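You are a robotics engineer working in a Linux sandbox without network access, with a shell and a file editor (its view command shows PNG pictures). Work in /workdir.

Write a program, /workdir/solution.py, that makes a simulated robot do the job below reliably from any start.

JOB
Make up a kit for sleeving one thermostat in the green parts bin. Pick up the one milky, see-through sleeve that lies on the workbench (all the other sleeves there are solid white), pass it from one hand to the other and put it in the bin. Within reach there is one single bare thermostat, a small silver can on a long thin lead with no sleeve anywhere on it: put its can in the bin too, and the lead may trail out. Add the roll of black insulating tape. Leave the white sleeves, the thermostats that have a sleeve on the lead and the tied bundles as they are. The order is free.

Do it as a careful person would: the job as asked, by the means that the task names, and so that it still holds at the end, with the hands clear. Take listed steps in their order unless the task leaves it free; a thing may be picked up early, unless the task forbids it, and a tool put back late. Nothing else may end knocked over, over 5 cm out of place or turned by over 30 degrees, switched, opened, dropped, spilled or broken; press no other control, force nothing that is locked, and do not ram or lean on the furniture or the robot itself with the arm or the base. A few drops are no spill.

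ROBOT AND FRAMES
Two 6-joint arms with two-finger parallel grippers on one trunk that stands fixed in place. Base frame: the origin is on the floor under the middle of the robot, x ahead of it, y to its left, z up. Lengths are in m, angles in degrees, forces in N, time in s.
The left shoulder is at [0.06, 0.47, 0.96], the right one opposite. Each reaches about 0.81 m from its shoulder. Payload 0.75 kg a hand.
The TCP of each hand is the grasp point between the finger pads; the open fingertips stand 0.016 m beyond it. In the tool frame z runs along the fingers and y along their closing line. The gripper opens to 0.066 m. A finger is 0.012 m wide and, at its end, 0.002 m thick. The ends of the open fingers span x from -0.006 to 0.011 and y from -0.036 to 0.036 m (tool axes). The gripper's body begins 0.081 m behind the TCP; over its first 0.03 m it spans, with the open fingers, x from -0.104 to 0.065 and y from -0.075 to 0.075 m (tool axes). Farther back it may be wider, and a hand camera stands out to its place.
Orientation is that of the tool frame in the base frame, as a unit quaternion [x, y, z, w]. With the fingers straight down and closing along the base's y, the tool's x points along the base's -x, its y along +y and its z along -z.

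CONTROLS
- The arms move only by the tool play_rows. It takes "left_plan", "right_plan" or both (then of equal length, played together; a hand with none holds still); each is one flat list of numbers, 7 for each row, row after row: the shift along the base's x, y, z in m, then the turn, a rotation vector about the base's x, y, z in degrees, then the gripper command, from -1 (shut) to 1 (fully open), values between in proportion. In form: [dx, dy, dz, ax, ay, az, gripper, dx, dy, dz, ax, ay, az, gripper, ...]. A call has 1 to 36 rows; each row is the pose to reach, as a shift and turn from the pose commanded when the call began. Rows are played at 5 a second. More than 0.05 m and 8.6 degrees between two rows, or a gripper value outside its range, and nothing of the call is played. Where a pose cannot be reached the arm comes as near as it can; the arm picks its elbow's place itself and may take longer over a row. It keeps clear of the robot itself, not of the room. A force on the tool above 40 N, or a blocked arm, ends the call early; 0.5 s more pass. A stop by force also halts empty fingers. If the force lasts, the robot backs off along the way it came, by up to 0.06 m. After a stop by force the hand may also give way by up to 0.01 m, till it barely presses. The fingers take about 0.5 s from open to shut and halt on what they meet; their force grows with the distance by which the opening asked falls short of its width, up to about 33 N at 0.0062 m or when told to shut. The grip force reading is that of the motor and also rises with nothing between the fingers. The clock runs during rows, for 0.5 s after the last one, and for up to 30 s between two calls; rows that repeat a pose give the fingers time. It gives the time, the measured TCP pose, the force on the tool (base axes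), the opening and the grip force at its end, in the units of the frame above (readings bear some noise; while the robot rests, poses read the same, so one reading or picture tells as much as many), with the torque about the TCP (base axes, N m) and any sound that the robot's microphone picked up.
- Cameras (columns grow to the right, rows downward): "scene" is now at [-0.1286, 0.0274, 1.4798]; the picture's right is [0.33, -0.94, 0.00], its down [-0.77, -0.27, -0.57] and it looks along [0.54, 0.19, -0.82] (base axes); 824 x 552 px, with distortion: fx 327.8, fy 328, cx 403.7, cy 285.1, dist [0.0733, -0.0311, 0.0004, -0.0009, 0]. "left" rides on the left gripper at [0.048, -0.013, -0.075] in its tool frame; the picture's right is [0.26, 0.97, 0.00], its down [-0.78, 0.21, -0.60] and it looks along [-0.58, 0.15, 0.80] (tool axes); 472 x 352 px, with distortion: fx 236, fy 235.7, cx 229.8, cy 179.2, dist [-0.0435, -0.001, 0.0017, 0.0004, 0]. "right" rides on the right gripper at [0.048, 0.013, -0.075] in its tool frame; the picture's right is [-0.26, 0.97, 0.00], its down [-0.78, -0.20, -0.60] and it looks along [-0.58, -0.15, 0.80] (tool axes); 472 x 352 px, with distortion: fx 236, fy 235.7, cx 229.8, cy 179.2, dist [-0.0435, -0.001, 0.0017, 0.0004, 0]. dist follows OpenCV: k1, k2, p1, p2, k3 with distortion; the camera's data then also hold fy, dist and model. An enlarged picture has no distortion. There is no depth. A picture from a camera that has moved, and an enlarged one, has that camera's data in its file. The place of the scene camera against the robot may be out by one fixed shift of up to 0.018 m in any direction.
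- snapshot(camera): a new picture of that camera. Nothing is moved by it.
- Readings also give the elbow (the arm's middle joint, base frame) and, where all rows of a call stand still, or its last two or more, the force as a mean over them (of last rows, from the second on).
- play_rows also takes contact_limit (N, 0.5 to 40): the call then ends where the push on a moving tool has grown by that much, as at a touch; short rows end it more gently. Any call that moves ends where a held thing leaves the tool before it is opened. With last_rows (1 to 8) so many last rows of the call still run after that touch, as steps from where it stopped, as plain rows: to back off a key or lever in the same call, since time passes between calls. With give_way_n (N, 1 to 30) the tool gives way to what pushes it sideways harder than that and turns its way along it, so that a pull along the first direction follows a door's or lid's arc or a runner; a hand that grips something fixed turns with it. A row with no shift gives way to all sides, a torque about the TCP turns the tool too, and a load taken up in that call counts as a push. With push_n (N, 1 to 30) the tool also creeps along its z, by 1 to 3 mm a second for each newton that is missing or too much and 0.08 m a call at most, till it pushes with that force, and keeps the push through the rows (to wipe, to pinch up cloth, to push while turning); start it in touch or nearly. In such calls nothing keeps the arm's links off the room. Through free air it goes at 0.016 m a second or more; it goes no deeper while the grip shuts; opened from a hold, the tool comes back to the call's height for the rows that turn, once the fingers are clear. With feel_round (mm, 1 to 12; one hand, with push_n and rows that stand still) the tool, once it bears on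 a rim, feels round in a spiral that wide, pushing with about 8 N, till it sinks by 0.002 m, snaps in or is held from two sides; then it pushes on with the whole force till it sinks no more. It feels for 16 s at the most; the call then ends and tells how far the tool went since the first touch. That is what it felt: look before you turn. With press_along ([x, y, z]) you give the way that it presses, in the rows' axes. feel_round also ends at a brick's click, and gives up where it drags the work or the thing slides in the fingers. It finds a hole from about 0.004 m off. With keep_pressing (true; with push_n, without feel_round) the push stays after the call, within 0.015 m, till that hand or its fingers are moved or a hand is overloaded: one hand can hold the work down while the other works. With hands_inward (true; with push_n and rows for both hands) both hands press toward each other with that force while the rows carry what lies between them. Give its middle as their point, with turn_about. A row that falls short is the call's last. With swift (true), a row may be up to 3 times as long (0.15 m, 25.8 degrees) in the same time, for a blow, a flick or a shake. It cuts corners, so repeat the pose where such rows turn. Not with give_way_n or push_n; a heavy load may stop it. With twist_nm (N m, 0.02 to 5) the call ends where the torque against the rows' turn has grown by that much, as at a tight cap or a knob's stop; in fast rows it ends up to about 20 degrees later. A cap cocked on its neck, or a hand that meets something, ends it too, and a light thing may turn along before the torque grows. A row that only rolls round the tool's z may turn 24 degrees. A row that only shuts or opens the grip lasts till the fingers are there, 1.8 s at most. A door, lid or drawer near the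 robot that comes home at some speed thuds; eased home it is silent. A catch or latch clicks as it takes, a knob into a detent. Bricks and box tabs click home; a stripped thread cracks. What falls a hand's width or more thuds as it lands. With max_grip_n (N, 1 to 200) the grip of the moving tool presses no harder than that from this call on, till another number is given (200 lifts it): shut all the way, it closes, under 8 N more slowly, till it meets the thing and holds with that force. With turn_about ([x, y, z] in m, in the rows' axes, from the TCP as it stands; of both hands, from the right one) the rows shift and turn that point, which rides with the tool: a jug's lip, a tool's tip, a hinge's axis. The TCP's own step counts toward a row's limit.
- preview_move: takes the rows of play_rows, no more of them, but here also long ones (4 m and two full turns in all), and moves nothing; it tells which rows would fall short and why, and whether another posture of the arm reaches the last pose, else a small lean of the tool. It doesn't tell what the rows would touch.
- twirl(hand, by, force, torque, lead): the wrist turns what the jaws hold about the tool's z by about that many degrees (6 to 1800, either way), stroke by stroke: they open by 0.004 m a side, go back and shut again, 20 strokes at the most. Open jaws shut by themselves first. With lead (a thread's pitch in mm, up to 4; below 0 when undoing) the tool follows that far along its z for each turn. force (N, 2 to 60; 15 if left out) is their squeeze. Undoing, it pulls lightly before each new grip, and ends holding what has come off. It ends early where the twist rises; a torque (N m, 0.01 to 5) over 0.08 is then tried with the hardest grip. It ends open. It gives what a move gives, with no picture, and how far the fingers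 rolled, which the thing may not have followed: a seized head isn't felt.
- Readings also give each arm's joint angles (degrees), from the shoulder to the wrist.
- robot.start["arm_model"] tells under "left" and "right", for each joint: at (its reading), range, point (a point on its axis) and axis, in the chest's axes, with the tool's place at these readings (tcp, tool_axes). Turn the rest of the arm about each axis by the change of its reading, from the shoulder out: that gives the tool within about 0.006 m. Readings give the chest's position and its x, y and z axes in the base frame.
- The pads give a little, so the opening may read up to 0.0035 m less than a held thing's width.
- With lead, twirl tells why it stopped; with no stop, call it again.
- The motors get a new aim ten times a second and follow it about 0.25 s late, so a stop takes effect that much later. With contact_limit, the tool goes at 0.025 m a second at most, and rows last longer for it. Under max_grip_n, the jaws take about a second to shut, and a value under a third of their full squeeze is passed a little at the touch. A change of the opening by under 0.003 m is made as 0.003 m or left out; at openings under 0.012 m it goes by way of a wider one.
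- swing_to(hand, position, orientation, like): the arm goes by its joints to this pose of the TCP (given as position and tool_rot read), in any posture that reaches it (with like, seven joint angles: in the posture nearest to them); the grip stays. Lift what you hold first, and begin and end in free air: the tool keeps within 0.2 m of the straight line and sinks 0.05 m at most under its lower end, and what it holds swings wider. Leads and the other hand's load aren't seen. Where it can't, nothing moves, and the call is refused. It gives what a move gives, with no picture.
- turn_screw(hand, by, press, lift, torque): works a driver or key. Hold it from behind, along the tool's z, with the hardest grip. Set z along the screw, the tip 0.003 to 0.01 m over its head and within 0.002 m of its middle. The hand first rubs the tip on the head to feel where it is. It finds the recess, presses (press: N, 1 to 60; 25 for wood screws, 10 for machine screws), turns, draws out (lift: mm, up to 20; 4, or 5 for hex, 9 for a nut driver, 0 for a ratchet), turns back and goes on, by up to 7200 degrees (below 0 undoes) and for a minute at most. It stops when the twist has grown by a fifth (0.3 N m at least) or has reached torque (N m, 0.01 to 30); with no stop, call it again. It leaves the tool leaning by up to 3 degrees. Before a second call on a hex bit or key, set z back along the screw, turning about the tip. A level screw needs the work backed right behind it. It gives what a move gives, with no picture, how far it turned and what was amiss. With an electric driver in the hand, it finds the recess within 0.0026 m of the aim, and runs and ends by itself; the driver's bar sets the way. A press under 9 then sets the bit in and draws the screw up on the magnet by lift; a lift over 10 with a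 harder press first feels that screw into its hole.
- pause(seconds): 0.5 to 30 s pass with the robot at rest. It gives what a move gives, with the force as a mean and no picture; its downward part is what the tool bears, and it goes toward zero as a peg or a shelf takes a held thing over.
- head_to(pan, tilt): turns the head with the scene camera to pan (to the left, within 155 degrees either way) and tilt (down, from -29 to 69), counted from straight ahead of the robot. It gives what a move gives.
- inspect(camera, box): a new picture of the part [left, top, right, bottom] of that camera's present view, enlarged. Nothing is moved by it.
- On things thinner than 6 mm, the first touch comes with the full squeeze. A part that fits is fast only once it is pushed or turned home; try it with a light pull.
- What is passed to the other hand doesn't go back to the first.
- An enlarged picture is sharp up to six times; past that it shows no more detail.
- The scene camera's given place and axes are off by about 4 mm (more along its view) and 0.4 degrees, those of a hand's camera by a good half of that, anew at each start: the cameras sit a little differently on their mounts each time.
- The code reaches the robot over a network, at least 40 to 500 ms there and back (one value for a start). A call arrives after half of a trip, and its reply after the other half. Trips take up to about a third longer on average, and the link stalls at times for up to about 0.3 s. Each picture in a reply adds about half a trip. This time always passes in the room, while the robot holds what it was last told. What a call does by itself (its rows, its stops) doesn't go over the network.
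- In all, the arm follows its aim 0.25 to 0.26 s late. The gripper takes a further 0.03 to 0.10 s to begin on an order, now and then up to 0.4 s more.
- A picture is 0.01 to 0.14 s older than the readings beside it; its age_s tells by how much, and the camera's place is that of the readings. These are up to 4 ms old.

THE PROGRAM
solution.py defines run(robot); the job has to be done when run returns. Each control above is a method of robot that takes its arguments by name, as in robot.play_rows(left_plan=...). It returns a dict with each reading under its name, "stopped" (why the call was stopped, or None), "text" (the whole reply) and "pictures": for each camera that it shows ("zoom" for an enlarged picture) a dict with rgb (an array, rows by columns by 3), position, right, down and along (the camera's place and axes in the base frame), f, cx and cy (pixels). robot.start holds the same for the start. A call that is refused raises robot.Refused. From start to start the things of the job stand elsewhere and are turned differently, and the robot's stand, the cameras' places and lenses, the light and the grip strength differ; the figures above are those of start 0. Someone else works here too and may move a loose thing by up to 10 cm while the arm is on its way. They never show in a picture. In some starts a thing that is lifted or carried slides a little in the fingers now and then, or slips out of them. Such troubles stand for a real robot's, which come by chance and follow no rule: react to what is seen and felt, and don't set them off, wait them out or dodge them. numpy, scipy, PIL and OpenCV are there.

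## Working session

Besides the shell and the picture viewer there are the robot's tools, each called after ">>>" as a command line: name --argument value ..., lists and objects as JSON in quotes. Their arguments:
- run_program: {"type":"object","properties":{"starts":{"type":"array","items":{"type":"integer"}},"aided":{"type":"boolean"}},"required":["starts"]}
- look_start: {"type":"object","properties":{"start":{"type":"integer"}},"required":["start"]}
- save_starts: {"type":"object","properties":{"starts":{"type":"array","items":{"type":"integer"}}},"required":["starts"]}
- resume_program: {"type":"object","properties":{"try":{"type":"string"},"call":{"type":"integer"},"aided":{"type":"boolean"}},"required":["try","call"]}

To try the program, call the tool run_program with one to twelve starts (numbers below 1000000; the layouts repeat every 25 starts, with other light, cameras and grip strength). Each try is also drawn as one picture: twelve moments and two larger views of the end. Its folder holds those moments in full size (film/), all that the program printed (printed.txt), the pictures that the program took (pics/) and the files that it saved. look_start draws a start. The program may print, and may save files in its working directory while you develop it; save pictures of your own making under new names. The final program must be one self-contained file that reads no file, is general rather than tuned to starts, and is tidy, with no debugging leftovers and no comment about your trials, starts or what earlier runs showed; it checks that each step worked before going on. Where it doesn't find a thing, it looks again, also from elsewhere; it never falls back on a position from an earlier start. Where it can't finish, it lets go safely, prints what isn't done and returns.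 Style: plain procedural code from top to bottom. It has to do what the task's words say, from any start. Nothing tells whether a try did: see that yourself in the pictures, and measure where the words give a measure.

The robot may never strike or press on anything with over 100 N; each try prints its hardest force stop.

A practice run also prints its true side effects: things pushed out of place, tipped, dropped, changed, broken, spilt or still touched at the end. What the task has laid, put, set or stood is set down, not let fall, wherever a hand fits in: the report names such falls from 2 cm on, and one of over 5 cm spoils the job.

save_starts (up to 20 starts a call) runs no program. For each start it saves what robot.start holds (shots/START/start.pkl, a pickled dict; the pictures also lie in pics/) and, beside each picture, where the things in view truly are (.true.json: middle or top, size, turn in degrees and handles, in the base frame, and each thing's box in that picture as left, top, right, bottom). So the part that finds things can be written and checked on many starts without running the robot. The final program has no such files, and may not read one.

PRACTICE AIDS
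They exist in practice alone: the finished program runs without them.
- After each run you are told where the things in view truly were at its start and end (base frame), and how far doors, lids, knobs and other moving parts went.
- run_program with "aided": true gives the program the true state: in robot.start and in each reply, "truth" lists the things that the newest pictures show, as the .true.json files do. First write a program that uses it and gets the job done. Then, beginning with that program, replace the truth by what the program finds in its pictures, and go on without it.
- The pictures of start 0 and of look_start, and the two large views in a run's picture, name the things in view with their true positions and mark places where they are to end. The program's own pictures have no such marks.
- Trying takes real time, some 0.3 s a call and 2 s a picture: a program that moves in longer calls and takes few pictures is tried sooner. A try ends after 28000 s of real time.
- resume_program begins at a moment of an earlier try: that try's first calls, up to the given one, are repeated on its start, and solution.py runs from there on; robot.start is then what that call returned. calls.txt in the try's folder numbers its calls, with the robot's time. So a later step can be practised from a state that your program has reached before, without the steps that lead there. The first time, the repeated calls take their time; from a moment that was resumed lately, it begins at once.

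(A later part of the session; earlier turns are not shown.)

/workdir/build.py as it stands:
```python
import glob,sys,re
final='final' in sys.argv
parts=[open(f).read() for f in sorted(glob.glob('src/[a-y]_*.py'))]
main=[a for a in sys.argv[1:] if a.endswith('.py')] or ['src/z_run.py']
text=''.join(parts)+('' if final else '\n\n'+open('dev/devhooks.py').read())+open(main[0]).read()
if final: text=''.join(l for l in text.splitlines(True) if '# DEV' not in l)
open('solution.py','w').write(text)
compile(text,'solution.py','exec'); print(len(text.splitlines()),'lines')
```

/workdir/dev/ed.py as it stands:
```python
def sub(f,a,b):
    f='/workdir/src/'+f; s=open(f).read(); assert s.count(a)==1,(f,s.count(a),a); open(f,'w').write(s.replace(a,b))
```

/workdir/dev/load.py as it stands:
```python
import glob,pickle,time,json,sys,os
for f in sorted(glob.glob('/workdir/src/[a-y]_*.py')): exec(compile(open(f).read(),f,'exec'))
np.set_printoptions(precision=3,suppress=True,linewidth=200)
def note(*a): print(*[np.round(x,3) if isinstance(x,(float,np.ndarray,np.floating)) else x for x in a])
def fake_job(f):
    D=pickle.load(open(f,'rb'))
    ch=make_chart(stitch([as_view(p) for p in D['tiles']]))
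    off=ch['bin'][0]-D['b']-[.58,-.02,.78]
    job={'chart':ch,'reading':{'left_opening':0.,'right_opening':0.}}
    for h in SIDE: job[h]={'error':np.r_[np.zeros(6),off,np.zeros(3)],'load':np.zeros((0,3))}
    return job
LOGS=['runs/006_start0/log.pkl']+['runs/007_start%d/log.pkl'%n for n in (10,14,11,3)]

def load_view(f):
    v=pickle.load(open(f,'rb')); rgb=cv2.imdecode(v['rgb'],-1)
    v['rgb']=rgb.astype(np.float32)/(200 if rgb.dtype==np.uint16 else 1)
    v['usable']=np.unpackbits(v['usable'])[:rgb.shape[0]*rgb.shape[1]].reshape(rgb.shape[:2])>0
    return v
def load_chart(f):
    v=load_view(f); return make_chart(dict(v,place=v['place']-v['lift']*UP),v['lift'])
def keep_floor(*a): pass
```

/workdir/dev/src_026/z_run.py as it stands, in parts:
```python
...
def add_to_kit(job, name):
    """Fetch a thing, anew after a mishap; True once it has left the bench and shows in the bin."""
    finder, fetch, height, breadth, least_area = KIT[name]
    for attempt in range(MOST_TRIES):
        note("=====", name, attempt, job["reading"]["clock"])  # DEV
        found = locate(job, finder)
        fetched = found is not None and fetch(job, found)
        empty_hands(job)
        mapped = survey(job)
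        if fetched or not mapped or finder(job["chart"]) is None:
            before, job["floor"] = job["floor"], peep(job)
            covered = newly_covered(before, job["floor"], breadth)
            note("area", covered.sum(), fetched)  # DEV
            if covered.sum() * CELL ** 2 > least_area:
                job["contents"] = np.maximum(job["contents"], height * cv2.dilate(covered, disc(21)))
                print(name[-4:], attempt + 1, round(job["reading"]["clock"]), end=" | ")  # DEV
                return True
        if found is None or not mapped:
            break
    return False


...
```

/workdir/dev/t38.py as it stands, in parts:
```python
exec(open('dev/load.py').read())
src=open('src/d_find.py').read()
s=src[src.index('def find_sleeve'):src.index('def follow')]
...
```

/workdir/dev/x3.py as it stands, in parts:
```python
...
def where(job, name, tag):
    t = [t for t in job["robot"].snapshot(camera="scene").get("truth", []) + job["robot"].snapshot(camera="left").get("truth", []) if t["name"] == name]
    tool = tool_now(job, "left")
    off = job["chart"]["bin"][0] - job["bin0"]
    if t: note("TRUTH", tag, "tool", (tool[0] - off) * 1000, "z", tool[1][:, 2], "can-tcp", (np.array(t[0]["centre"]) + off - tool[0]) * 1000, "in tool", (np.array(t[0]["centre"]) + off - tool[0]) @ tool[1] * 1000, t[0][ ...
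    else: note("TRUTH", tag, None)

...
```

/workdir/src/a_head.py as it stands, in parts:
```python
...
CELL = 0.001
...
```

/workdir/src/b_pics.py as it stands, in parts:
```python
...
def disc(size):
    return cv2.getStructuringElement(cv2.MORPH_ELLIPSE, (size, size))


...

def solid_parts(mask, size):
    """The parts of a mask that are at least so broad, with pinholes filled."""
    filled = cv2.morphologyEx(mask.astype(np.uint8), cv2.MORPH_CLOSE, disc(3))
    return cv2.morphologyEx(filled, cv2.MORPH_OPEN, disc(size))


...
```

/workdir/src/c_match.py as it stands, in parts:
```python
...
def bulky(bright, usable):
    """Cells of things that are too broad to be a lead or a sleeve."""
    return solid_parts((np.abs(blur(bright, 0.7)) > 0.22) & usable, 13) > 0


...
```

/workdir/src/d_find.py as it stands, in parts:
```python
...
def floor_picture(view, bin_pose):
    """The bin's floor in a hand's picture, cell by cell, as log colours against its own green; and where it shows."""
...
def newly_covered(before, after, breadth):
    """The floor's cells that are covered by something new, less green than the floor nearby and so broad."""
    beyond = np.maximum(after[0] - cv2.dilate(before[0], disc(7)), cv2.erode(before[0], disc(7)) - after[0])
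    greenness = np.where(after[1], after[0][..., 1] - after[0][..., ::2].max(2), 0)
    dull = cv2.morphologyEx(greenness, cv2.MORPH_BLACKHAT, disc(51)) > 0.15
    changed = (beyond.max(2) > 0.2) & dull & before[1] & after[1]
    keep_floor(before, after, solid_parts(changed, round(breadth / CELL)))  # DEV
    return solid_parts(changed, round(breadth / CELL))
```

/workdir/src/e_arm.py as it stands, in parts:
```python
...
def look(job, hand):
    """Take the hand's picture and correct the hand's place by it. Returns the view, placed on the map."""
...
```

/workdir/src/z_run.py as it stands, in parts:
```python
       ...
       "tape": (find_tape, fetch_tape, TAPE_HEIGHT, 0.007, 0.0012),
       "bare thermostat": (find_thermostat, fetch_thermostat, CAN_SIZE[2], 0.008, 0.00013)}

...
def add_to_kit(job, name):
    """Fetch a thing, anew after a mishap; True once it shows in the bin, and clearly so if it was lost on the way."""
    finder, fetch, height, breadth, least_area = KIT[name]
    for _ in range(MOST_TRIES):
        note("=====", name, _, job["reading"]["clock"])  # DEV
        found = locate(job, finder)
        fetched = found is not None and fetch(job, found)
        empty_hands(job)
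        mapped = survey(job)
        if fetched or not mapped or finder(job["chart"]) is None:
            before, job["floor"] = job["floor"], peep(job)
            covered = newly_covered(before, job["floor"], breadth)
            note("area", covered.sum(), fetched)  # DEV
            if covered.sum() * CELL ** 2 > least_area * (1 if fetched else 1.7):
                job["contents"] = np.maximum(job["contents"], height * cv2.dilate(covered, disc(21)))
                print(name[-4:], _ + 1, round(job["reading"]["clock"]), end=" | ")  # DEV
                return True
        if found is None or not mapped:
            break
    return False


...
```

View /workdir/view/a.png

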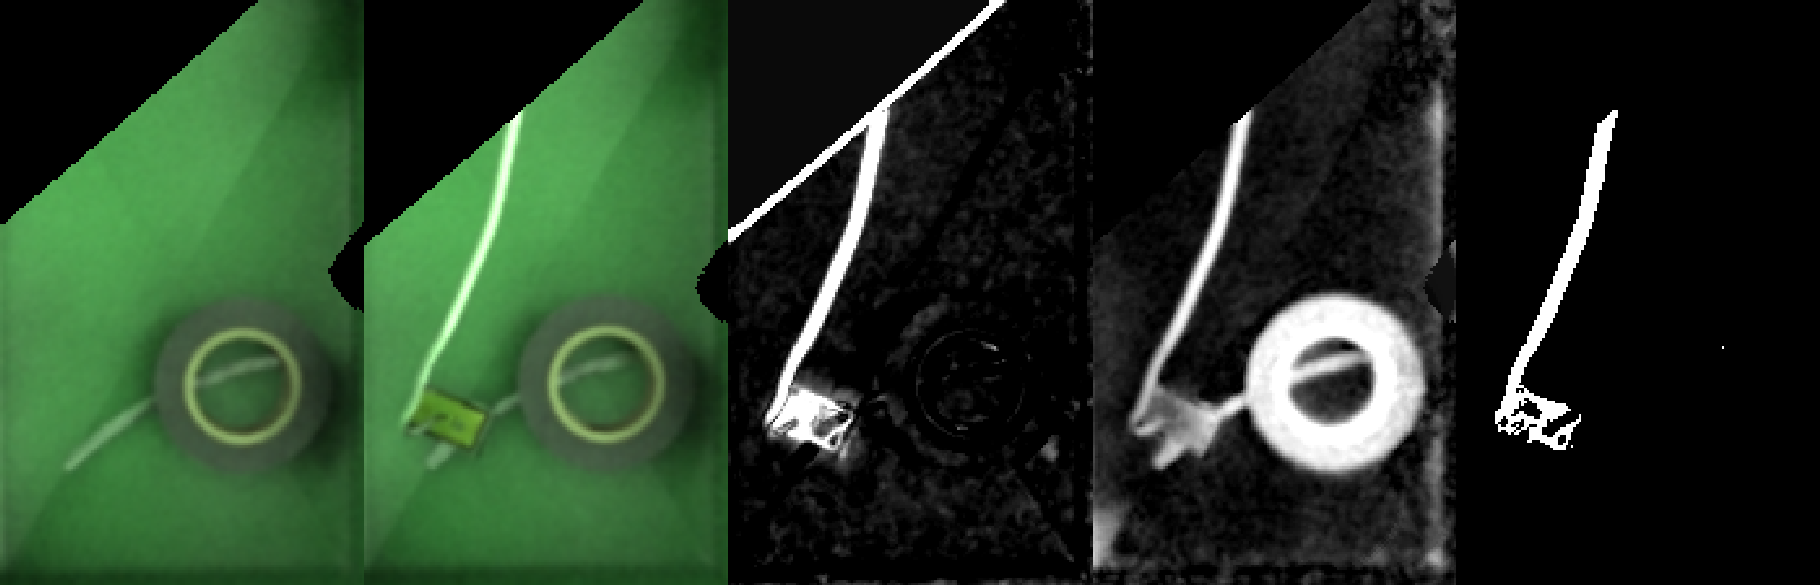

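```bash
cd /workdir && cat > dev/t45.py <<'E'
exec(open('dev/load.py').read())
import re
P=[]
for d in sorted(glob.glob('runs/02[3-6]_start*')+glob.glob('runs/03[2-9]_start*')):
    if not os.path.exists(d+'/notes.txt'): continue
    L=open(d+'/notes.txt').read().splitlines()
    name=None; last=None; prev=None
    for i,l in enumerate(L):
        m=re.match(r'\s+-> look(\d+)',l)
        if m: last=int(m.group(1))
        if l.startswith('====='):
            if name is None: prev=last
            name=l.split()[1]
        if l.startswith('area'):
            va,vb=[load_view(f'{d}/view{n:02d}.pkl') for n in (prev,last)]
            P.append((d[6:8]+'/'+d[14:],name,l.split()[1:],floor_picture(va,va['bin']),floor_picture(vb,vb['bin'])))
            prev=last
pickle.dump(P,open('dev/floors.pkl','wb')); print(len(P))
E
python3 dev/t45.py; cat > dev/t46.py <<'E'
exec(open('dev/load.py').read())
P=pickle.load(open('dev/floors.pkl','rb'))
def cov(before,after,close,opn,t1,t2):
    beyond = np.maximum(after[0] - cv2.dilate(before[0], disc(7)), cv2.erode(before[0], disc(7)) - after[0])
    greenness = np.where(after[1], after[0][..., 1] - after[0][..., ::2].max(2), 0)
    dull = cv2.morphologyEx(greenness, cv2.MORPH_BLACKHAT, disc(51)) > t2
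    ch=((beyond.max(2) > t1) & dull & before[1] & after[1]).astype('u1')
    return int(cv2.morphologyEx(cv2.morphologyEx(ch,cv2.MORPH_CLOSE,disc(close)),cv2.MORPH_OPEN,disc(opn)).sum())
for name,vs in (('bare',[(3,8,.2,.15),(9,9,.2,.15),(11,11,.2,.15),(11,11,.15,.1),(9,9,.15,.1)]),('tape',[(3,7,.2,.15),(7,7,.2,.15),(7,7,.15,.1)]),('milky',[(3,3,.2,.15),(3,3,.15,.1)])):
    for v in vs:
        pos=[];neg=[]
        for p in P:
            if p[1]!=name: continue
            a=cov(p[3],p[4],*v)
            (neg if p[2][0] in('0','207') else pos).append((a,p[0]))
        print(name,v,'pos',sorted(pos)[:5],'neg',sorted(neg)[::-1][:4],len(pos),len(neg))
E
python3 dev/t46.py
```

```text
150
bare (3, 8, 0.2, 0.15) pos [(61, '34/59'), (264, '26/53'), (271, '32/55'), (274, '23/52'), (278, '24/41')] neg [(207, '25/44'), (0, '34/59'), (0, '34/59'), (0, '25/49')] 36 23
bare (9, 9, 0.2, 0.15) pos [(332, '24/41'), (350, '26/53'), (464, '23/33'), (487, '34/59'), (497, '23/31')] neg [(225, '25/44'), (0, '34/59'), (0, '34/59'), (0, '25/49')] 36 23
bare (11, 11, 0.2, 0.15) pos [(342, '26/53'), (456, '23/33'), (468, '34/59'), (506, '34/51'), (538, '24/41')] neg [(79, '25/44'), (0, '34/59'), (0, '34/59'), (0, '25/49')] 36 23
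bare (11, 11, 0.15, 0.1) pos [(535, '23/33'), (576, '34/51'), (589, '24/37'), (600, '24/41'), (609, '34/59')] neg [(79, '25/44'), (0, '34/59'), (0, '34/59'), (0, '25/49')] 36 23
bare (9, 9, 0.15, 0.1) pos [(403, '26/53'), (500, '24/41'), (542, '23/33'), (583, '23/31'), (585, '34/51')] neg [(314, '25/44'), (0, '34/59'), (0, '34/59'), (0, '25/49')] 36 23
tape (3, 7, 0.2, 0.15) pos [(1699, '26/56'), (2060, '33/58'), (2370, '32/55'), (2517, '25/46'), (2522, '33/51')] neg [(0, '26/53')] 42 1
tape (7, 7, 0.2, 0.15) pos [(1845, '26/56'), (2284, '33/58'), (2641, '26/61'), (2684, '33/51'), (2688, '25/39')] neg [(0, '26/53')] 42 1
tape (7, 7, 0.15, 0.1) pos [(2723, '26/56'), (2881, '25/45'), (2904, '25/39'), (2918, '26/61'), (2937, '23/36')] neg [(0, '26/53')] 42 1
milky (3, 3, 0.2, 0.15) pos [(90, '23/33'), (374, '25/39'), (435, '33/67'), (443, '33/58'), (445, '26/55')] neg [(0, '25/49'), (0, '25/49'), (0, '25/49'), (0, '25/49')] 39 9
milky (3, 3, 0.15, 0.1) pos [(328, '23/33'), (431, '25/39'), (490, '33/67'), (498, '25/47'), (500, '33/58')] neg [(0, '25/49'), (0, '25/49'), (0, '25/49'), (0, '25/49')] 39 9
```

```bash
cd /workdir && python3 - <<'E'
exec(open('dev/ed.py').read())
sub('b_pics.py','''def solid_parts(mask, size):
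    """The parts of a mask that are at least so broad, with pinholes filled."""
    filled = cv2.morphologyEx(mask.astype(np.uint8), cv2.MORPH_CLOSE, disc(3))
''','''def solid_parts(mask, hole, size):
    """The parts of a mask that are at least so broad, once its holes up to a given size are filled."""
    filled = cv2.morphologyEx(mask.astype(np.uint8), cv2.MORPH_CLOSE, disc(hole))
''')
sub('c_match.py','& usable, 13) > 0','& usable, 3, 13) > 0')
sub('d_find.py','disc(51)) > 0.15','disc(51)) > 0.1')
sub('d_find.py','''    changed = (beyond.max(2) > 0.2) & dull & before[1] & after[1]
    keep_floor(before, after, solid_parts(changed, round(breadth / CELL)))  # DEV
    return solid_parts(changed, round(breadth / CELL))
''','''    changed, size = (beyond.max(2) > 0.15) & dull & before[1] & after[1], round(breadth / CELL)
    keep_floor(before, after, solid_parts(changed, size, size))  # DEV
    return solid_parts(changed, size, size)
''')
sub('z_run.py','0.008, 0.00013)','0.011, 0.00025)')
sub('z_run.py',' * (1 if fetched else 1.7):',':')
sub('z_run.py','True once it shows in the bin, and clearly so if it was lost on the way.','True once it has left the bench and shows in the bin.')
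E
cat > dev/t47.py <<'E'
exec(open('dev/load.py').read())
P=pickle.load(open('dev/floors.pkl','rb'))
E=[p[3] for i,p in enumerate(P) if i==0 or P[i-1][0]!=p[0]]
print('empty vs empty (other starts)',[int(newly_covered(a,b,0.003).sum()) for a,b in zip(E,E[1:])])
# the same floor picture shifted by 3 mm
print('shifted',sorted([int(newly_covered(p[4],(np.roll(p[4][0],(2,2),(0,1)),np.roll(p[4][1],(2,2),(0,1))),0.003).sum()) for p in P])[-8:])
E
python3 dev/t47.py; python3 build.py
```

```text
empty vs empty (other starts) [17, 123, 939, 128, 273, 1402, 0, 300, 1603, 226, 40, 1864, 19, 32, 7, 8, 100, 75, 378, 430, 0, 26, 0, 172, 0, 453, 2130, 0, 865, 345, 701, 31, 213, 107, 0, 128, 0, 263, 643, 242, 92]
shifted [296, 298, 304, 310, 310, 312, 316, 320]
1706 lines
```

```bash
cd /workdir && cat > dev/t48.py <<'E'
exec(open('dev/t46.py').read().split("for name,vs")[0])
E=[p[3] for i,p in enumerate(P) if i==0 or P[i-1][0]!=p[0]]
for t in ((.2,.15),(.15,.15),(.2,.1),(.17,.12),(.12,.15),(.15,.1)):
    x=np.array([cov(a,b,3,3,*t) for a,b in zip(E,E[1:])])
    pos={n:sorted(cov(p[3],p[4],s,s,*t) for p in P if p[1]==n and p[2][0] not in('0','207'))[:3] for n,s in (('milky',3),('tape',7),('bare',11))}
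    print(t,'cross >180: %d of %d'%((x>180).sum(),len(x)),pos)
p=[p for p in P if p[0]=='23/33' and p[1]=='milky'][0]
ims=[np.clip(np.exp(q[0]) * [60, 120, 60] * q[1][..., None], 0, 255)[::-1,::-1, ::-1] for q in p[3:]]
cv2.imwrite('view/a.png',cv2.resize(np.hstack(ims).astype('u1'),None,fx=2,fy=2))
E
python3 dev/t48.py
```

```text
(0.2, 0.15) cross >180: 6 of 41 {'milky': [90, 374, 435], 'tape': [1845, 2284, 2641], 'bare': [342, 456, 468]}
(0.15, 0.15) cross >180: 10 of 41 {'milky': [90, 431, 488], 'tape': [2549, 2670, 2724], 'bare': [525, 525, 530]}
(0.2, 0.1) cross >180: 13 of 41 {'milky': [309, 374, 435], 'tape': [1953, 2403, 2798], 'bare': [342, 456, 535]}
(0.17, 0.12) cross >180: 11 of 41 {'milky': [190, 408, 474], 'tape': [2520, 2789, 2794], 'bare': [444, 502, 533]}
(0.12, 0.15) cross >180: 11 of 41 {'milky': [100, 482, 530], 'tape': [2734, 2741, 2747], 'bare': [545, 551, 561]}
(0.15, 0.1) cross >180: 18 of 41 {'milky': [328, 431, 490], 'tape': [2723, 2881, 2904], 'bare': [535, 576, 589]}
```

View /workdir/view/a.png

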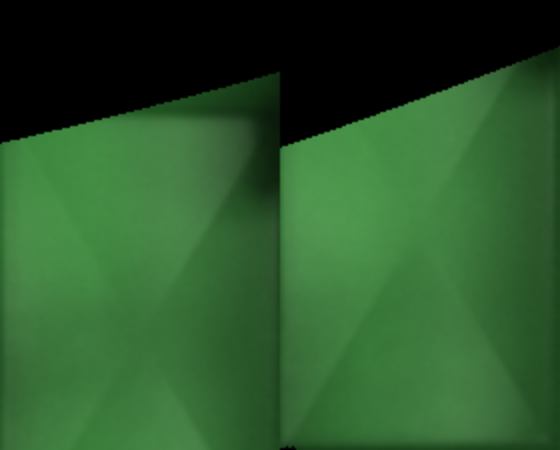

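```bash
cd /workdir && grep -n "disc(51)" src/d_find.py && python3 - <<'E'
exec(open('dev/ed.py').read())
sub('d_find.py','disc(51)) > 0.1','disc(51)) > 0.15')
E
grep -n "disc(51)" src/d_find.py; python3 build.py final; wc -l solution.py; awk 'length>120' solution.py; grep -n "note(\|keep_\|DEV\|open(" solution.py; python3 -m pyflakes solution.py 2>&1 | head
```

```text
254:    dull = cv2.morphologyEx(greenness, cv2.MORPH_BLACKHAT, disc(51)) > 0.1
254:    dull = cv2.morphologyEx(greenness, cv2.MORPH_BLACKHAT, disc(51)) > 0.15
1636 lines
1636 solution.py
python3.13: No module named pyflakes
```

```bash
cd /workdir && sed -n 1,560p solution.py
```

```text
"""Make up a sleeving kit in the green parts bin: milky sleeve, bare thermostat, tape.

The head camera gives a map of the bench. Each hand camera is matched to that map,
which tells where the fingers truly are. Things are taken so that they hang below
the fingertips, because the gripper's body is too wide to go deep into the bin.
"""
import cv2
import numpy as np
from scipy.optimize import differential_evolution, least_squares
from scipy.spatial import ConvexHull, cKDTree
from scipy.spatial.transform import Rotation

# The room and the parts (m).
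BENCH, BENCH_EDGE = 0.78, 0.345
BIN_LENGTH, BIN_WIDTH, BIN_HEIGHT, BIN_FRONT, BIN_FLOOR = 0.235, 0.15, 0.125, 0.066, 0.004
FLOOR_HALF = np.array([0.1125, 0.07])
TAPE_OUTER, TAPE_CORE, TAPE_INNER, TAPE_HEIGHT = 0.031, 0.019, 0.016, 0.019
SLEEVE_LENGTH, SLEEVE_RADIUS, SLEEVE_BOW = 0.099, 0.0025, 0.006
CAN_SIZE = np.array([0.009, 0.03, 0.018])
# The lead is pinched this far from the can, where it has come down to the bench.
LEAD_PINCH, LEAD_HEIGHT = 0.105, 0.002
# A can that hangs on it: how its weight bends the lead, and the room that it needs.
CAN_DROOP, CAN_SWING = 1.1, np.array([0.018, 0.018, 0.008])

# The map: a top view whose first cell is its far left corner.
CELL = 0.001
MAP_CORNER = np.array([1.0, 0.55])
MAP_SHAPE = (700, 900)

# The robot.
SIDE = {"left": -1, "right": 1}
SHOULDER = {"left": np.array([0.06, 0.47, 0.96]), "right": np.array([0.06, -0.47, 0.96])}
UPPER_ARM, FOREARM, HAND = np.array([0.06, 0.0, 0.3]), 0.3, 0.1998
TIP = 0.016
FULL_OPENING = 0.066
DOWN = np.diag([-1.0, 1.0, -1.0])
WRIST_TO_TOOL = np.array([[0.0, 0, 1], [0, 1, 0], [-1, 0, 0]])
UP = np.array([0.0, 0.0, 1.0])
WRIST_REACH = 0.592
JOINTS_LOW = np.array([-170, -95, 8, -100, 20, -165])
JOINTS_HIGH = np.array([170, 65, 170, 100, 120, 165])
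RIGHT_CAMERA, RIGHT_CLEAR_SIGHT = np.array([0.048, 0.013, -0.075]), np.array([-0.28, -0.075, 0.957])
PARKED = {"left": np.array([0.25, 0.46, 1.1]), "right": np.array([0.25, -0.44, 1.1])}

# Where to look from: the head's pan and tilt, the middles of its enlarged pictures, and for
# each hand some places (from the bin's middle) with the tool's leans and spin.
HEAD_POSES = [(6, 45), (30, 52), (-18, 38)]
TILE_MIDDLES = [(0.46, 0.27), (0.46, -0.08), (0.74, 0.3), (0.74, -0.09)]
LOOKOUTS = {"left": [([-0.18, 0.18, 0.22], (5, 0, 0)), ([-0.14, 0.14, 0.2], (15, -10, -50)),
                     ([-0.06, 0.22, 0.2], (20, -10, 0)), ([-0.1, 0.24, 0.2], (10, -10, -120))],
            "right": [([-0.22, -0.1, 0.27], (12, 12, 30)), ([-0.16, 0.03, 0.23], (15, 28, 70)),
                      ([-0.17, -0.05, 0.22], (5, 15, 130))]}
MOST_TRIES = 6
# The joints' friction alone can stop a stretched arm; it then goes on at these steps (m) a row.
RETRY_STEPS = (0.009, 0.006, 0.004)

# Finger openings (m): to go round each thing, and by how much more to let go.
SLEEVE_OPENING, PASS_OPENING, TAPE_OPENING, LEAD_OPENING, RELEASE = 0.02, 0.04, 0.035, 0.024, 0.01
# Shut fingers touch at their tips only: the gap behind them widens by this much for each metre.
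FINGER_TAPER = 0.2

# Bounds for poses in the bin: the place in its frame, and the leans ahead and to the left.
PLACINGS = [(-0.1, 0.06), (-0.05, 0.05), (0.01, 0.14), (0, 68), (-35, 35)]
# Planned poses are of use where their cost is under this.
FEASIBLE = 0.2
# A grasp is begun from so far back along the fingers, and a thing that is let go is left by so far (m).
HOVER, WITHDRAWAL = 0.08, 0.025
# A thing that yields is set down so much lower than where it should touch (m).
GIVE = 0.009
# Under this squeeze (N) a sleeve swings between the fingertips.
LIGHT_GRIP = 2
# A roll slides off a finger that leans no more than this from the vertical (degrees).
RELEASE_LEAN = 47

# How far a hand may be from where it is read: six joint offsets, a shift and a turn.
FIRST_DOUBT = np.array([1, 1, 1, 3, 3, 3, 0.012, 0.012, 0.007, 0.7, 0.7, 0.7])
DOUBT_PER_LOOK = np.array([0.1, 0.1, 0.1, 0.3, 0.3, 0.3, 0.002, 0.002, 0.0015, 0.5, 0.5, 0.5])


# ---------------------------------------------------------------- geometry

def turn(vector):
    """Rotation matrix (or matrices) of a rotation vector in degrees."""
    return Rotation.from_rotvec(vector, degrees=True).as_matrix()


def turn_vector(matrix):
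    return Rotation.from_matrix(matrix).as_rotvec(degrees=True)


def unit(vector):
    return vector / np.maximum(np.linalg.norm(vector, axis=-1, keepdims=True), 1e-12)


def corners(xs, ys, zs):
    """All points with one of these x, y and z values."""
    return [[x, y, z] for x in xs for y in ys for z in zs]


def nudged(pose, change, pivot=None):
    """A pose (place, axes) shifted by change[:3] and turned by change[3:], about itself or a pivot."""
    rotation, pivot = turn(change[3:]), pose[0] if pivot is None else pivot
    return pivot + change[:3] + rotation @ (pose[0] - pivot), rotation @ pose[1]


def change_between(pose, other):
    """The shift and turn that lead from one pose to the other."""
    return np.concatenate([other[0] - pose[0], turn_vector(other[1] @ pose[1].T)])


def forward(hand, joints):
    """Tool pose for six joint angles."""
    side = SIDE[hand]
    waist, shoulder, elbow, roll, pitch, spin = joints
    axes = turn([0, 0, side * waist]) @ turn([0, shoulder, 0])
    place = SHOULDER[hand] + axes @ UPPER_ARM
    axes = axes @ turn([0, elbow - 90, 0])
    place = place + FOREARM * axes[:, 0]
    axes = axes @ turn([side * roll, 0, 0]) @ turn([0, pitch, 0]) @ turn([side * spin, 0, 0])
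    return place + HAND * axes[:, 0], axes @ WRIST_TO_TOOL


def inverse(hand, place, axes):
    """Elbow-up joint angles for one tool pose or a stack of them."""
    wrist = place - HAND * axes[..., 2] - SHOULDER[hand]
    waist = np.arctan2(wrist[..., 1], wrist[..., 0])
    out, rise = np.hypot(wrist[..., 0], wrist[..., 1]), wrist[..., 2]
    span, upper = np.hypot(out, rise), np.linalg.norm(UPPER_ARM)
    lift = np.arctan2(rise, out) + np.arccos(
        np.clip((upper ** 2 + span ** 2 - FOREARM ** 2) / (2 * upper * span), -1, 1))
    slope = -np.arctan2(rise - upper * np.sin(lift), out - upper * np.cos(lift))
    shoulder = np.pi / 2 - lift - np.arctan2(UPPER_ARM[0], UPPER_ARM[2])
    forearm = Rotation.from_euler("ZY", np.stack([waist, slope], -1)).as_matrix()
    bend = np.swapaxes(forearm, -1, -2) @ axes @ WRIST_TO_TOOL.T
    roll = np.arctan2(bend[..., 1, 0], -bend[..., 2, 0])
    pitch = np.arccos(np.clip(bend[..., 0, 0], -1, 1))
    spin = np.arctan2(bend[..., 0, 1], bend[..., 0, 2])
    side = SIDE[hand]
    return np.degrees(np.stack([side * waist, shoulder, slope + np.pi / 2 - shoulder,
                                side * roll, pitch, side * spin], -1))


def finger_corners(opening, side):
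    """Corners of one finger in the tool frame: four each at its tip, its knee and its root."""
    inner = opening / 2
    return np.array(corners([-0.004, 0.008], [side * inner, side * (inner + 0.003)], [TIP])
                    + corners([-0.028, 0.028], [side * (inner + 0.002), side * (inner + 0.028)], [-0.048])
                    + corners([-0.021, 0.021], [side * (inner + 0.002), side * (inner + 0.028)], [-0.077]))


# ---------------------------------------------------------------- pictures

def as_view(picture):
    """A picture with its camera's data in the form that is used here."""
    axes = np.column_stack([picture["right"], picture["down"], picture["along"]])
    return {"rgb": np.asarray(picture["rgb"], np.float32),
            "place": np.array(picture["position"], float),
            "axes": Rotation.from_matrix(axes).as_matrix(),
            "focal": np.array([picture["f"], picture.get("fy", picture["f"])], float),
            "centre": np.array([picture["cx"], picture["cy"]], float),
            "dist": np.array(picture.get("dist", np.zeros(5)), float)}


def project(view, points):
    """Pixels of points; those far outside the field of view get -1000."""
    local = (np.asarray(points) - view["place"]) @ view["axes"]
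    depth = np.maximum(local[..., 2], 1e-4)
    x, y = local[..., 0] / depth, local[..., 1] / depth
    k1, k2, p1, p2, k3 = view["dist"]
    square = np.minimum(x * x + y * y, 3.0)
    radial = 1 + square * (k1 + square * (k2 + square * k3))
    pixels = np.stack([x * radial + 2 * p1 * x * y + p2 * (square + 2 * x * x),
                       y * radial + 2 * p2 * x * y + p1 * (square + 2 * y * y)], -1)
    return np.where(square[..., None] < 3.0, pixels * view["focal"] + view["centre"], -1000.0)


def rays(view, pixels):
    """Unit rays through pixels, in the camera's own axes."""
    if len(pixels) == 0:
        return np.zeros((0, 3))
    flat = (np.asarray(pixels, float) - view["centre"]) / view["focal"]
    flat = cv2.undistortPoints(flat.reshape(-1, 1, 2), np.eye(3), view["dist"]).reshape(-1, 2)
    return unit(np.column_stack([flat, np.ones(len(flat))]))


def sample(image, pixels):
    """Image values at pixels given as (column, row); zero outside."""
    pixels = np.asarray(pixels, np.float32)
    grid = pixels.reshape(-1, 1, 2) if pixels.ndim != 3 else pixels
    values = cv2.remap(image, grid[..., 0], grid[..., 1], cv2.INTER_LINEAR)
    return values.reshape(pixels.shape[:-1] + image.shape[2:])


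def blur(image, sigma):
    return cv2.GaussianBlur(image.astype(np.float32), (0, 0), sigma)


def disc(size):
    return cv2.getStructuringElement(cv2.MORPH_ELLIPSE, (size, size))


def grow(mask, size):
    return cv2.dilate(mask.astype(np.uint8), disc(size)) > 0


def solid_parts(mask, hole, size):
    """The parts of a mask that are at least so broad, once its holes up to a given size are filled."""
    filled = cv2.morphologyEx(mask.astype(np.uint8), cv2.MORPH_CLOSE, disc(hole))
    return cv2.morphologyEx(filled, cv2.MORPH_OPEN, disc(size))


def cell_place(cells, height):
    """Places in the room of map cells given as (column, row)."""
    flat = MAP_CORNER - np.asarray(cells)[..., ::-1] * CELL
    return np.concatenate([flat, np.full(flat.shape[:-1] + (1,), height)], -1)


def place_cell(points):
    return ((MAP_CORNER - np.asarray(points)[..., :2]) / CELL)[..., ::-1]


def stitch(tiles):
    """Join enlarged pictures of one camera pose into one, with their exposures matched."""
    focal = tiles[0]["focal"]
    low = np.min([-t["centre"] / t["focal"] for t in tiles], 0) * focal
    high = np.max([(t["rgb"].shape[1::-1] - t["centre"]) / t["focal"] for t in tiles], 0) * focal
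    size = tuple(int(n) for n in np.ceil(high - low))
    total, weight = np.zeros(size[::-1] + (3,), np.float32), np.zeros(size[::-1], np.float32)
    for tile in tiles:
        scale = focal / tile["focal"]
        matrix = np.column_stack([np.diag(scale), -low - scale * tile["centre"]])
        inside = np.pad(np.ones(np.subtract(tile["rgb"].shape[:2], 4), np.uint8), 2)
        share = cv2.warpAffine(cv2.distanceTransform(inside, cv2.DIST_L1, 3), matrix, size)
        glare = np.clip(tile["rgb"].min(2, keepdims=True) - 245, 0, 10) / 10
        rgb = cv2.warpAffine(tile["rgb"] * (1 + 0.2 * glare), matrix, size, flags=cv2.INTER_CUBIC)
        both = (share > 1) & (weight > 1) & (rgb.min(2) > 40) & (rgb.max(2) < 200)
        if both.sum() > 200:
            rgb *= np.median(total[both] / weight[both, None] / rgb[both], 0)
        total += rgb * share[..., None]
        weight += share
    return dict(tiles[0], rgb=total / np.maximum(weight, 1e-6)[..., None], centre=-low, usable=weight > 0)


def green_share(rgb):
    """How much greener than red and blue a colour is, as a share of its green."""
    return (rgb[..., 1] - np.maximum(rgb[..., 0], rgb[..., 2])) / (rgb[..., 1] + 8)


def top_view(view, height):
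    """The picture laid onto a level plane, and the cells in which it is of use."""
    cells = np.stack(np.meshgrid(np.arange(MAP_SHAPE[1]), np.arange(MAP_SHAPE[0])), -1)
    points = cell_place(cells, height)
    pixels = project(view, points)
    reach = np.linalg.norm(points - view["place"], axis=-1)
    footprint = reach ** 2 / max(view["place"][2] - height, 1e-3) / view["focal"][0]
    usable = (sample(view["usable"].astype(np.float32), pixels) > 0.99) & (footprint < 0.003)
    return sample(blur(view["rgb"], 0.6), pixels), usable


def relief(view):
    """Top view as brightness over that of the bare bench nearby, and where it holds."""
    rgb, usable = top_view(view, BENCH + 0.0015)
    usable &= ~grow(green_share(blur(rgb, 1)) > 0.22, 5)
    grey = rgb.mean(2)
    if usable.sum() < 500:
        return np.zeros_like(grey), usable
    spread = blur(grey * usable, 8) / np.maximum(blur(usable, 8), 1e-3)
    filled = np.where(usable, grey, spread)
    plain = cv2.medianBlur(np.clip(filled, 0, 255).astype(np.uint8), 31)
    plain = np.clip(blur(plain, 3), 0.6 * np.median(grey[usable]), 1.35 * np.median(grey[usable]))
    return np.where(usable, grey / np.maximum(plain, 1) - 1, 0).astype(np.float32), usable


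def centre_lines(bright, usable, sigma):
    """Cells on the middle of thin bright things, and the normals there."""
    smooth = blur(np.maximum(bright, 0), sigma)
    d_row, d_col = np.gradient(smooth)
    row_row, row_col = np.gradient(d_row)
    col_col = np.gradient(d_col, axis=1)
    mean, split = (row_row + col_col) / 2, np.hypot((col_col - row_row) / 2, row_col)
    across, along = mean - split, mean + split
    rows, cols = np.nonzero((across * sigma ** 2 < -0.06) & (np.abs(along) < -0.4 * across)
                            & ~grow(~usable, 7))
    angle = np.arctan2(2 * row_col[rows, cols], (col_col - row_row)[rows, cols]) / 2 + np.pi / 2
    normals = np.column_stack([np.cos(angle), np.sin(angle)])
    offset = -(d_col[rows, cols] * normals[:, 0] + d_row[rows, cols] * normals[:, 1]) / across[rows, cols]
    on_line = np.abs(offset) < 0.55
    return (np.column_stack([cols, rows]) + offset[:, None] * normals)[on_line], normals[on_line]


# ---------------------------------------------------------------- the bin

def bin_outline_rays(view):
    """Rays through the outline of the bin's green."""
    rgb = blur(view["rgb"], 0.8)
    share = green_share(rgb)
    green = cv2.morphologyEx(((share > 0.25) & view["usable"]).astype(np.uint8), cv2.MORPH_OPEN, disc(3))
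    green = cv2.morphologyEx(green, cv2.MORPH_CLOSE, disc(5 + int(view["focal"][0] / 275)))
    outlines = cv2.findContours(green, cv2.RETR_EXTERNAL, cv2.CHAIN_APPROX_NONE)[0]
    areas = [cv2.contourArea(outline) for outline in outlines]
    outlines = [o[:, 0] for o, area in zip(outlines, areas) if area > max(0.2 * max(areas), 300)]
    if not outlines:
        return np.zeros((0, 3))
    pixels = np.vstack(outlines)
    pixels = pixels[~grow(np.pad(~view["usable"], 1, constant_values=True), 13)[pixels[:, 1] + 1, pixels[:, 0] + 1]]
    pixels = pixels[::max(1, len(pixels) // 300)]
    if len(pixels) == 0:
        return np.zeros((0, 3))
    d_row, d_col = np.gradient(blur(green, 2))
    outward = -unit(np.column_stack([d_col[pixels[:, 1], pixels[:, 0]], d_row[pixels[:, 1], pixels[:, 0]]]))
    steps = np.arange(-4, 4.1, 0.5)
    excess = rgb[..., 1] - (rgb[..., 0] + rgb[..., 2]) / 2
    profile = sample(excess, pixels[:, None] + steps[:, None] * outward[:, None])
    fall = np.maximum(-np.diff(profile, axis=1), 0) ** 3 + 1e-6
    offset = fall @ (steps[1:] - 0.25) / fall.sum(1)
    return rays(view, pixels + offset[:, None] * outward)


def bin_hull():
    """Corners, edges and the faces beside each edge of the bin's outside, in its own frame."""
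    points = []
    for height, inset in ((0.001, 0.002), (BIN_HEIGHT, 0.0)):
        x, y = BIN_LENGTH / 2 - inset, BIN_WIDTH / 2 - inset
        points += corners([-x, x], [0.004 - y, y - 0.004], [height])
        points += corners([0.004 - x, x - 0.004], [-y, y], [height])
    points = np.array(points)
    hull = ConvexHull(points)
    edges = [(*np.delete(face, k), i, j) for i, face in enumerate(hull.simplices)
             for k, j in enumerate(hull.neighbors[i])
             if i < j and hull.equations[i, :3] @ hull.equations[j, :3] < 0.99999]
    return points, np.array(edges), hull.equations


BIN_HULL = bin_hull()


def outline_miss(eye, directions, bin_pose):
    """Angle (rad) by which rays from the eye pass outside the bin's outline."""
    points, edges, faces = BIN_HULL
    eye = (eye - bin_pose[0]) @ bin_pose[1]
    seen = faces[:, :3] @ eye + faces[:, 3] > 0
    edges = edges[seen[edges[:, 2]] != seen[edges[:, 3]]]
    if len(edges) == 0:
        return np.full(len(directions), -1.0)
    normals = unit(np.cross(points[edges[:, 0]] - eye, points[edges[:, 1]] - eye))
    normals *= np.sign(normals @ (eye - points.mean(0)))[:, None]
    return (directions @ bin_pose[1] @ normals.T).max(1)


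def find_bin(view, lift=None):
    """The bin's pose, and the lift by which the camera is higher than told; None if it isn't seen."""
    directions = bin_outline_rays(view) @ view["axes"].T
    if len(directions) < 100:
        return None
    middle = directions.mean(0)
    guess = view["place"] + middle * (BENCH + BIN_HEIGHT / 2 - view["place"][2]) / middle[2]
    usual, leeway = (0.0, 0.02) if lift is None else (lift, 0.00002)

    def pose_of(x):
        return np.array([x[0], x[1], BENCH]), turn([0, 0, x[2]])

    def misses(x):
        eye = view["place"] + (usual + x[3] * leeway) * UP
        return np.append(outline_miss(eye, directions, pose_of(x)) * 1000, x[3])

    scale = [0.01, 0.01, 3, 0.5]
    fits = [least_squares(misses, [guess[0], guess[1], yaw, 0], loss="soft_l1", x_scale=scale)
            for yaw in (-45, 0, 45)]
    best = least_squares(misses, min(fits, key=lambda fit: fit.cost).x, loss="cauchy", x_scale=scale).x
    if np.mean(np.abs(misses(best)) < 2) < 0.55:
        return None
    return pose_of(best), usual + best[3] * leeway

# ---------------------------------------------------------------- matching a hand's picture to the map

def clear_of_fingers(view, tool, opening):
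    """Pixels of a hand's picture that its own fingers don't cover."""
    covered = np.zeros(view["rgb"].shape[:2], np.uint8)
    for side in (-1, 1):
        points = finger_corners(opening, side)
        for part in (points[:8], points[4:]):
            local = (part @ tool[1].T + tool[0] - view["place"]) @ view["axes"]
            pixels = local[:, :2] / np.maximum(local[:, 2:], 0.004) * view["focal"] + view["centre"]
            cv2.fillConvexPoly(covered, cv2.convexHull(pixels.astype(np.int32)), 1)
    return ~grow(covered, 19)


def bulky(bright, usable):
    """Cells of things that are too broad to be a lead or a sleeve."""
    return solid_parts((np.abs(blur(bright, 0.7)) > 0.22) & usable, 3, 13) > 0


def flat_lines(bright, usable):
    """Centre lines of the leads and sleeves that lie flat on the bench."""
    cells, normals = centre_lines(bright, usable, 1.8)
    keep = sample((~grow(bulky(bright, usable), 13)).astype(np.float32), cells) > 0.5 if len(cells) else []
    return cells[keep], normals[keep]


def on_plane(place, directions, height):
    """Where rays from a place meet a level plane."""
    down = np.minimum(directions[..., 2:], -0.02)
    return place + directions * (height - place[..., 2:]) / down


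def match_to_map(view, pivot, chart, doubt):
    """Find the change of the camera's pose that lays its picture on the map.

    The change is a shift and a turn about the pivot, and doubt is its covariance. Returns the
    change, the doubt that is left, and which points of the lines and of the bin's outline fit.
    Points of the outline that lie within the bin come from what covers it, and are left out.
    """
    height = BENCH + 0.0015
    cells, normals = flat_lines(*relief(view))
    pick = slice(None, None, max(1, len(cells) // 400))
    cells, normals = cells[pick], normals[pick]
    points = cell_place(cells, height)
    line_rays = unit(points - view["place"]) @ view["axes"]
    reach = np.linalg.norm(points - view["place"], axis=1)
    slack = 0.5 + 1.5 * reach ** 2 / (view["place"][2] - height) / view["focal"][0] / CELL
    rim_rays = bin_outline_rays(view)
    pose = view["place"], view["axes"]
    root = np.linalg.cholesky(doubt)

    def line_cells(guess):
        place, axes = nudged(pose, root @ guess, pivot)
        return place_cell(on_plane(place, line_rays @ axes.T, height))

    def rim_misses(guess):
        place, axes = nudged(pose, root @ guess, pivot)
        return outline_miss(place, rim_rays @ axes.T, chart["bin"]) * view["focal"][0] / 1.5

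    def pair(guess):
        found = line_cells(guess)
        nearest = chart["tree"].query(np.column_stack([found, heading_code(normals)]))[1]
        return nearest, np.linalg.norm(found - chart["cells"][nearest], axis=1)

    def misses(guess, nearest, paired):
        across = np.sum((line_cells(guess) - chart["cells"][nearest]) * chart["normals"][nearest], 1)
        return np.concatenate([(across / slack)[paired], rim_misses(guess)])

    def refine(guess):
        for gate in (10, 6, 3, 2):
            nearest, gap = pair(guess)
            paired = gap < gate * slack
            for _ in range(2):
                miss = misses(guess, nearest, paired)
                slope = np.column_stack([misses(guess + step, nearest, paired) - miss
                                         for step in np.eye(6) * 0.01]) * 100
                weight = 0.1 / (1 + (3 * miss / gate) ** 2) ** 2
                left = np.linalg.inv(slope.T @ (slope * weight[:, None]) + np.eye(6))
                guess = guess - left @ (slope.T @ (weight * miss) + guess)
        lines, rim = pair(guess)[1] / slack, rim_misses(guess)
        merit = np.exp(-np.concatenate([lines, rim]) ** 2 / 4).sum() - 3 * guess @ guess
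        return merit, root @ guess, root @ left @ root.T, lines < 2, rim[rim > -2] < 2

    starts = [np.zeros(6)]
    if len(line_rays) > 20:
        trials = np.random.default_rng(0).normal(size=(6000, 6))
        changes = trials @ root.T
        rotations = turn(changes[:, 3:])
        places = pivot + changes[:, :3] + rotations @ (pose[0] - pivot)
        some = slice(None, None, max(1, len(line_rays) // 100))
        found = on_plane(places[:, None], line_rays[some] @ np.swapaxes(rotations @ pose[1], 1, 2), height)
        closeness = sample(chart["closeness"], place_cell(found)) @ (1 / slack[some])
        starts += list(trials[np.argsort(-closeness)[:12]])
    return max((refine(start) for start in starts), key=lambda result: result[0])[1:]


def heading_code(normals):
    """Two numbers that are alike for lines that run alike."""
    return 5 * np.column_stack([normals[:, 0] ** 2 - normals[:, 1] ** 2, 2 * normals[:, 0] * normals[:, 1]])


def describe(view, bin_pose, others=()):
    """A chart of what a picture shows on the bench. What is found in it has to agree with the other charts."""
    bright, usable = relief(view)
    cells, normals = flat_lines(bright, usable)
    heights = np.where(bulky(bright, usable), 0.02, np.where(bright > 0.3, 0.005, 0.0)).astype(np.float32)
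    return {"view": view, "bin": bin_pose, "bright": bright, "usable": usable,
            "cells": cells, "normals": normals, "heights": heights, "others": others}


def make_chart(view, lift=None):
    """The map of the bench from the head camera's picture; None if the bin isn't in it."""
    found = find_bin(view, lift)
    if found is None:
        return None
    chart = describe(dict(view, place=view["place"] + found[1] * UP), found[0])
    cells, drawn = chart["cells"], np.ones(MAP_SHAPE, np.uint8)
    drawn[cells[:, 1].round().astype(int), cells[:, 0].round().astype(int)] = 0
    return dict(chart, lift=found[1],
                tree=cKDTree(np.column_stack([cells, heading_code(chart["normals"])])),
                closeness=np.exp(-cv2.distanceTransform(drawn, cv2.DIST_L2, 3) / 4))


# ---------------------------------------------------------------- finding the things

def circle(count):
    """Points at even steps round the unit circle."""
    angles = np.linspace(0, 2 * np.pi, count, endpoint=False)
    return np.column_stack([np.cos(angles), np.sin(angles)])


def over_bin(bin_pose, point):
    return np.all(np.abs((point - bin_pose[0]) @ bin_pose[1])[:2] < [BIN_LENGTH / 2, BIN_WIDTH / 2])


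def find_tape(chart):
    """The middle of the roll's top on the bench, told by its tan core in a black ring; None if it isn't seen."""
    rgb, usable = top_view(chart["view"], BENCH + TAPE_HEIGHT)
    grey, warmth = blur(rgb.mean(2), 0.6), rgb[..., 0] - rgb[..., 2]
    radius = np.hypot(*np.mgrid[-32:33, -32:33]) * CELL
    core = (np.abs(radius - TAPE_CORE + 0.0015) < 0.0015).astype(np.float32)
    roll = (np.abs(radius - TAPE_CORE - 0.006) < 0.004).astype(np.float32)
    kernel = core / core.sum() - roll / roll.sum()
    score = np.minimum(cv2.filter2D(grey, -1, kernel), 2 * cv2.filter2D(warmth, -1, kernel))
    spokes, steps = circle(48), np.arange(13, 25.1, 0.5)
    for _ in range(12):
        middle = np.array(np.unravel_index(np.argmax(score), score.shape)[::-1], float)
        cv2.circle(score, tuple(int(n) for n in middle), 5, 0, -1)
        cells = middle + steps[:, None] * spokes[:, None]
        profile = sample(grey, cells)
        fall = np.maximum(profile[:, :-2] - profile[:, 2:], 0) ** 4 + 1e-6
        edge = middle + (fall @ steps[1:-1] / fall.sum(1))[:, None] * spokes
        good = ((sample(usable.astype(np.float32), cells).min(1) > 0.99)
                & (profile.max(1) > 1.5 * profile[:, -4:].mean(1)))
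        if good.sum() < 24:
            continue
        fit = least_squares(lambda x: np.linalg.norm(edge[good] - x[:2], axis=1) - x[2],
                            [*middle, TAPE_CORE / CELL], loss="cauchy", f_scale=0.5)
        top = cell_place(fit.x[:2], BENCH + TAPE_HEIGHT)
        if (np.sum(np.abs(fit.fun) < 1) >= 24 and abs(fit.x[2] * CELL - TAPE_CORE) < 0.0025
                and not over_bin(chart["bin"], top)):
            return top
    return None


def cross_section(bright, cells, normals):
    """Peak brightness and width (m) of the lines at these cells, and whether bare bench flanks them."""
    profile = sample(bright, cells[:, None] + np.arange(-6, 6.1, 0.25)[:, None] * normals[:, None])
    peak = profile[:, 20:29].max(1)
    above = profile > 0.4 * peak[:, None]
    count = np.cumprod(above[:, 24:], 1).sum(1) + np.cumprod(above[:, 23::-1], 1).sum(1)
    return peak, count * CELL / 4, profile[:, [0, -1]].max(1) < 0.25 * peak


def within_reach(points):
    return np.min([np.linalg.norm((points - shoulder)[..., :2], axis=-1) for shoulder in SHOULDER.values()], 0) < 0.76


def beyond_ends(points):
    """For both ends of a line on the bench, a patch of points (along, across) just past it."""
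    patches = []
    for end, inner in ((points[0], points[4]), (points[-1], points[-5])):
        outward = unit(end - inner)
        patches.append(end + np.linspace(0.007, 0.017, 5)[:, None, None] * outward
                       + np.linspace(-0.004, 0.004, 9)[:, None] * np.cross(UP, outward))
    return np.vstack(patches)
```

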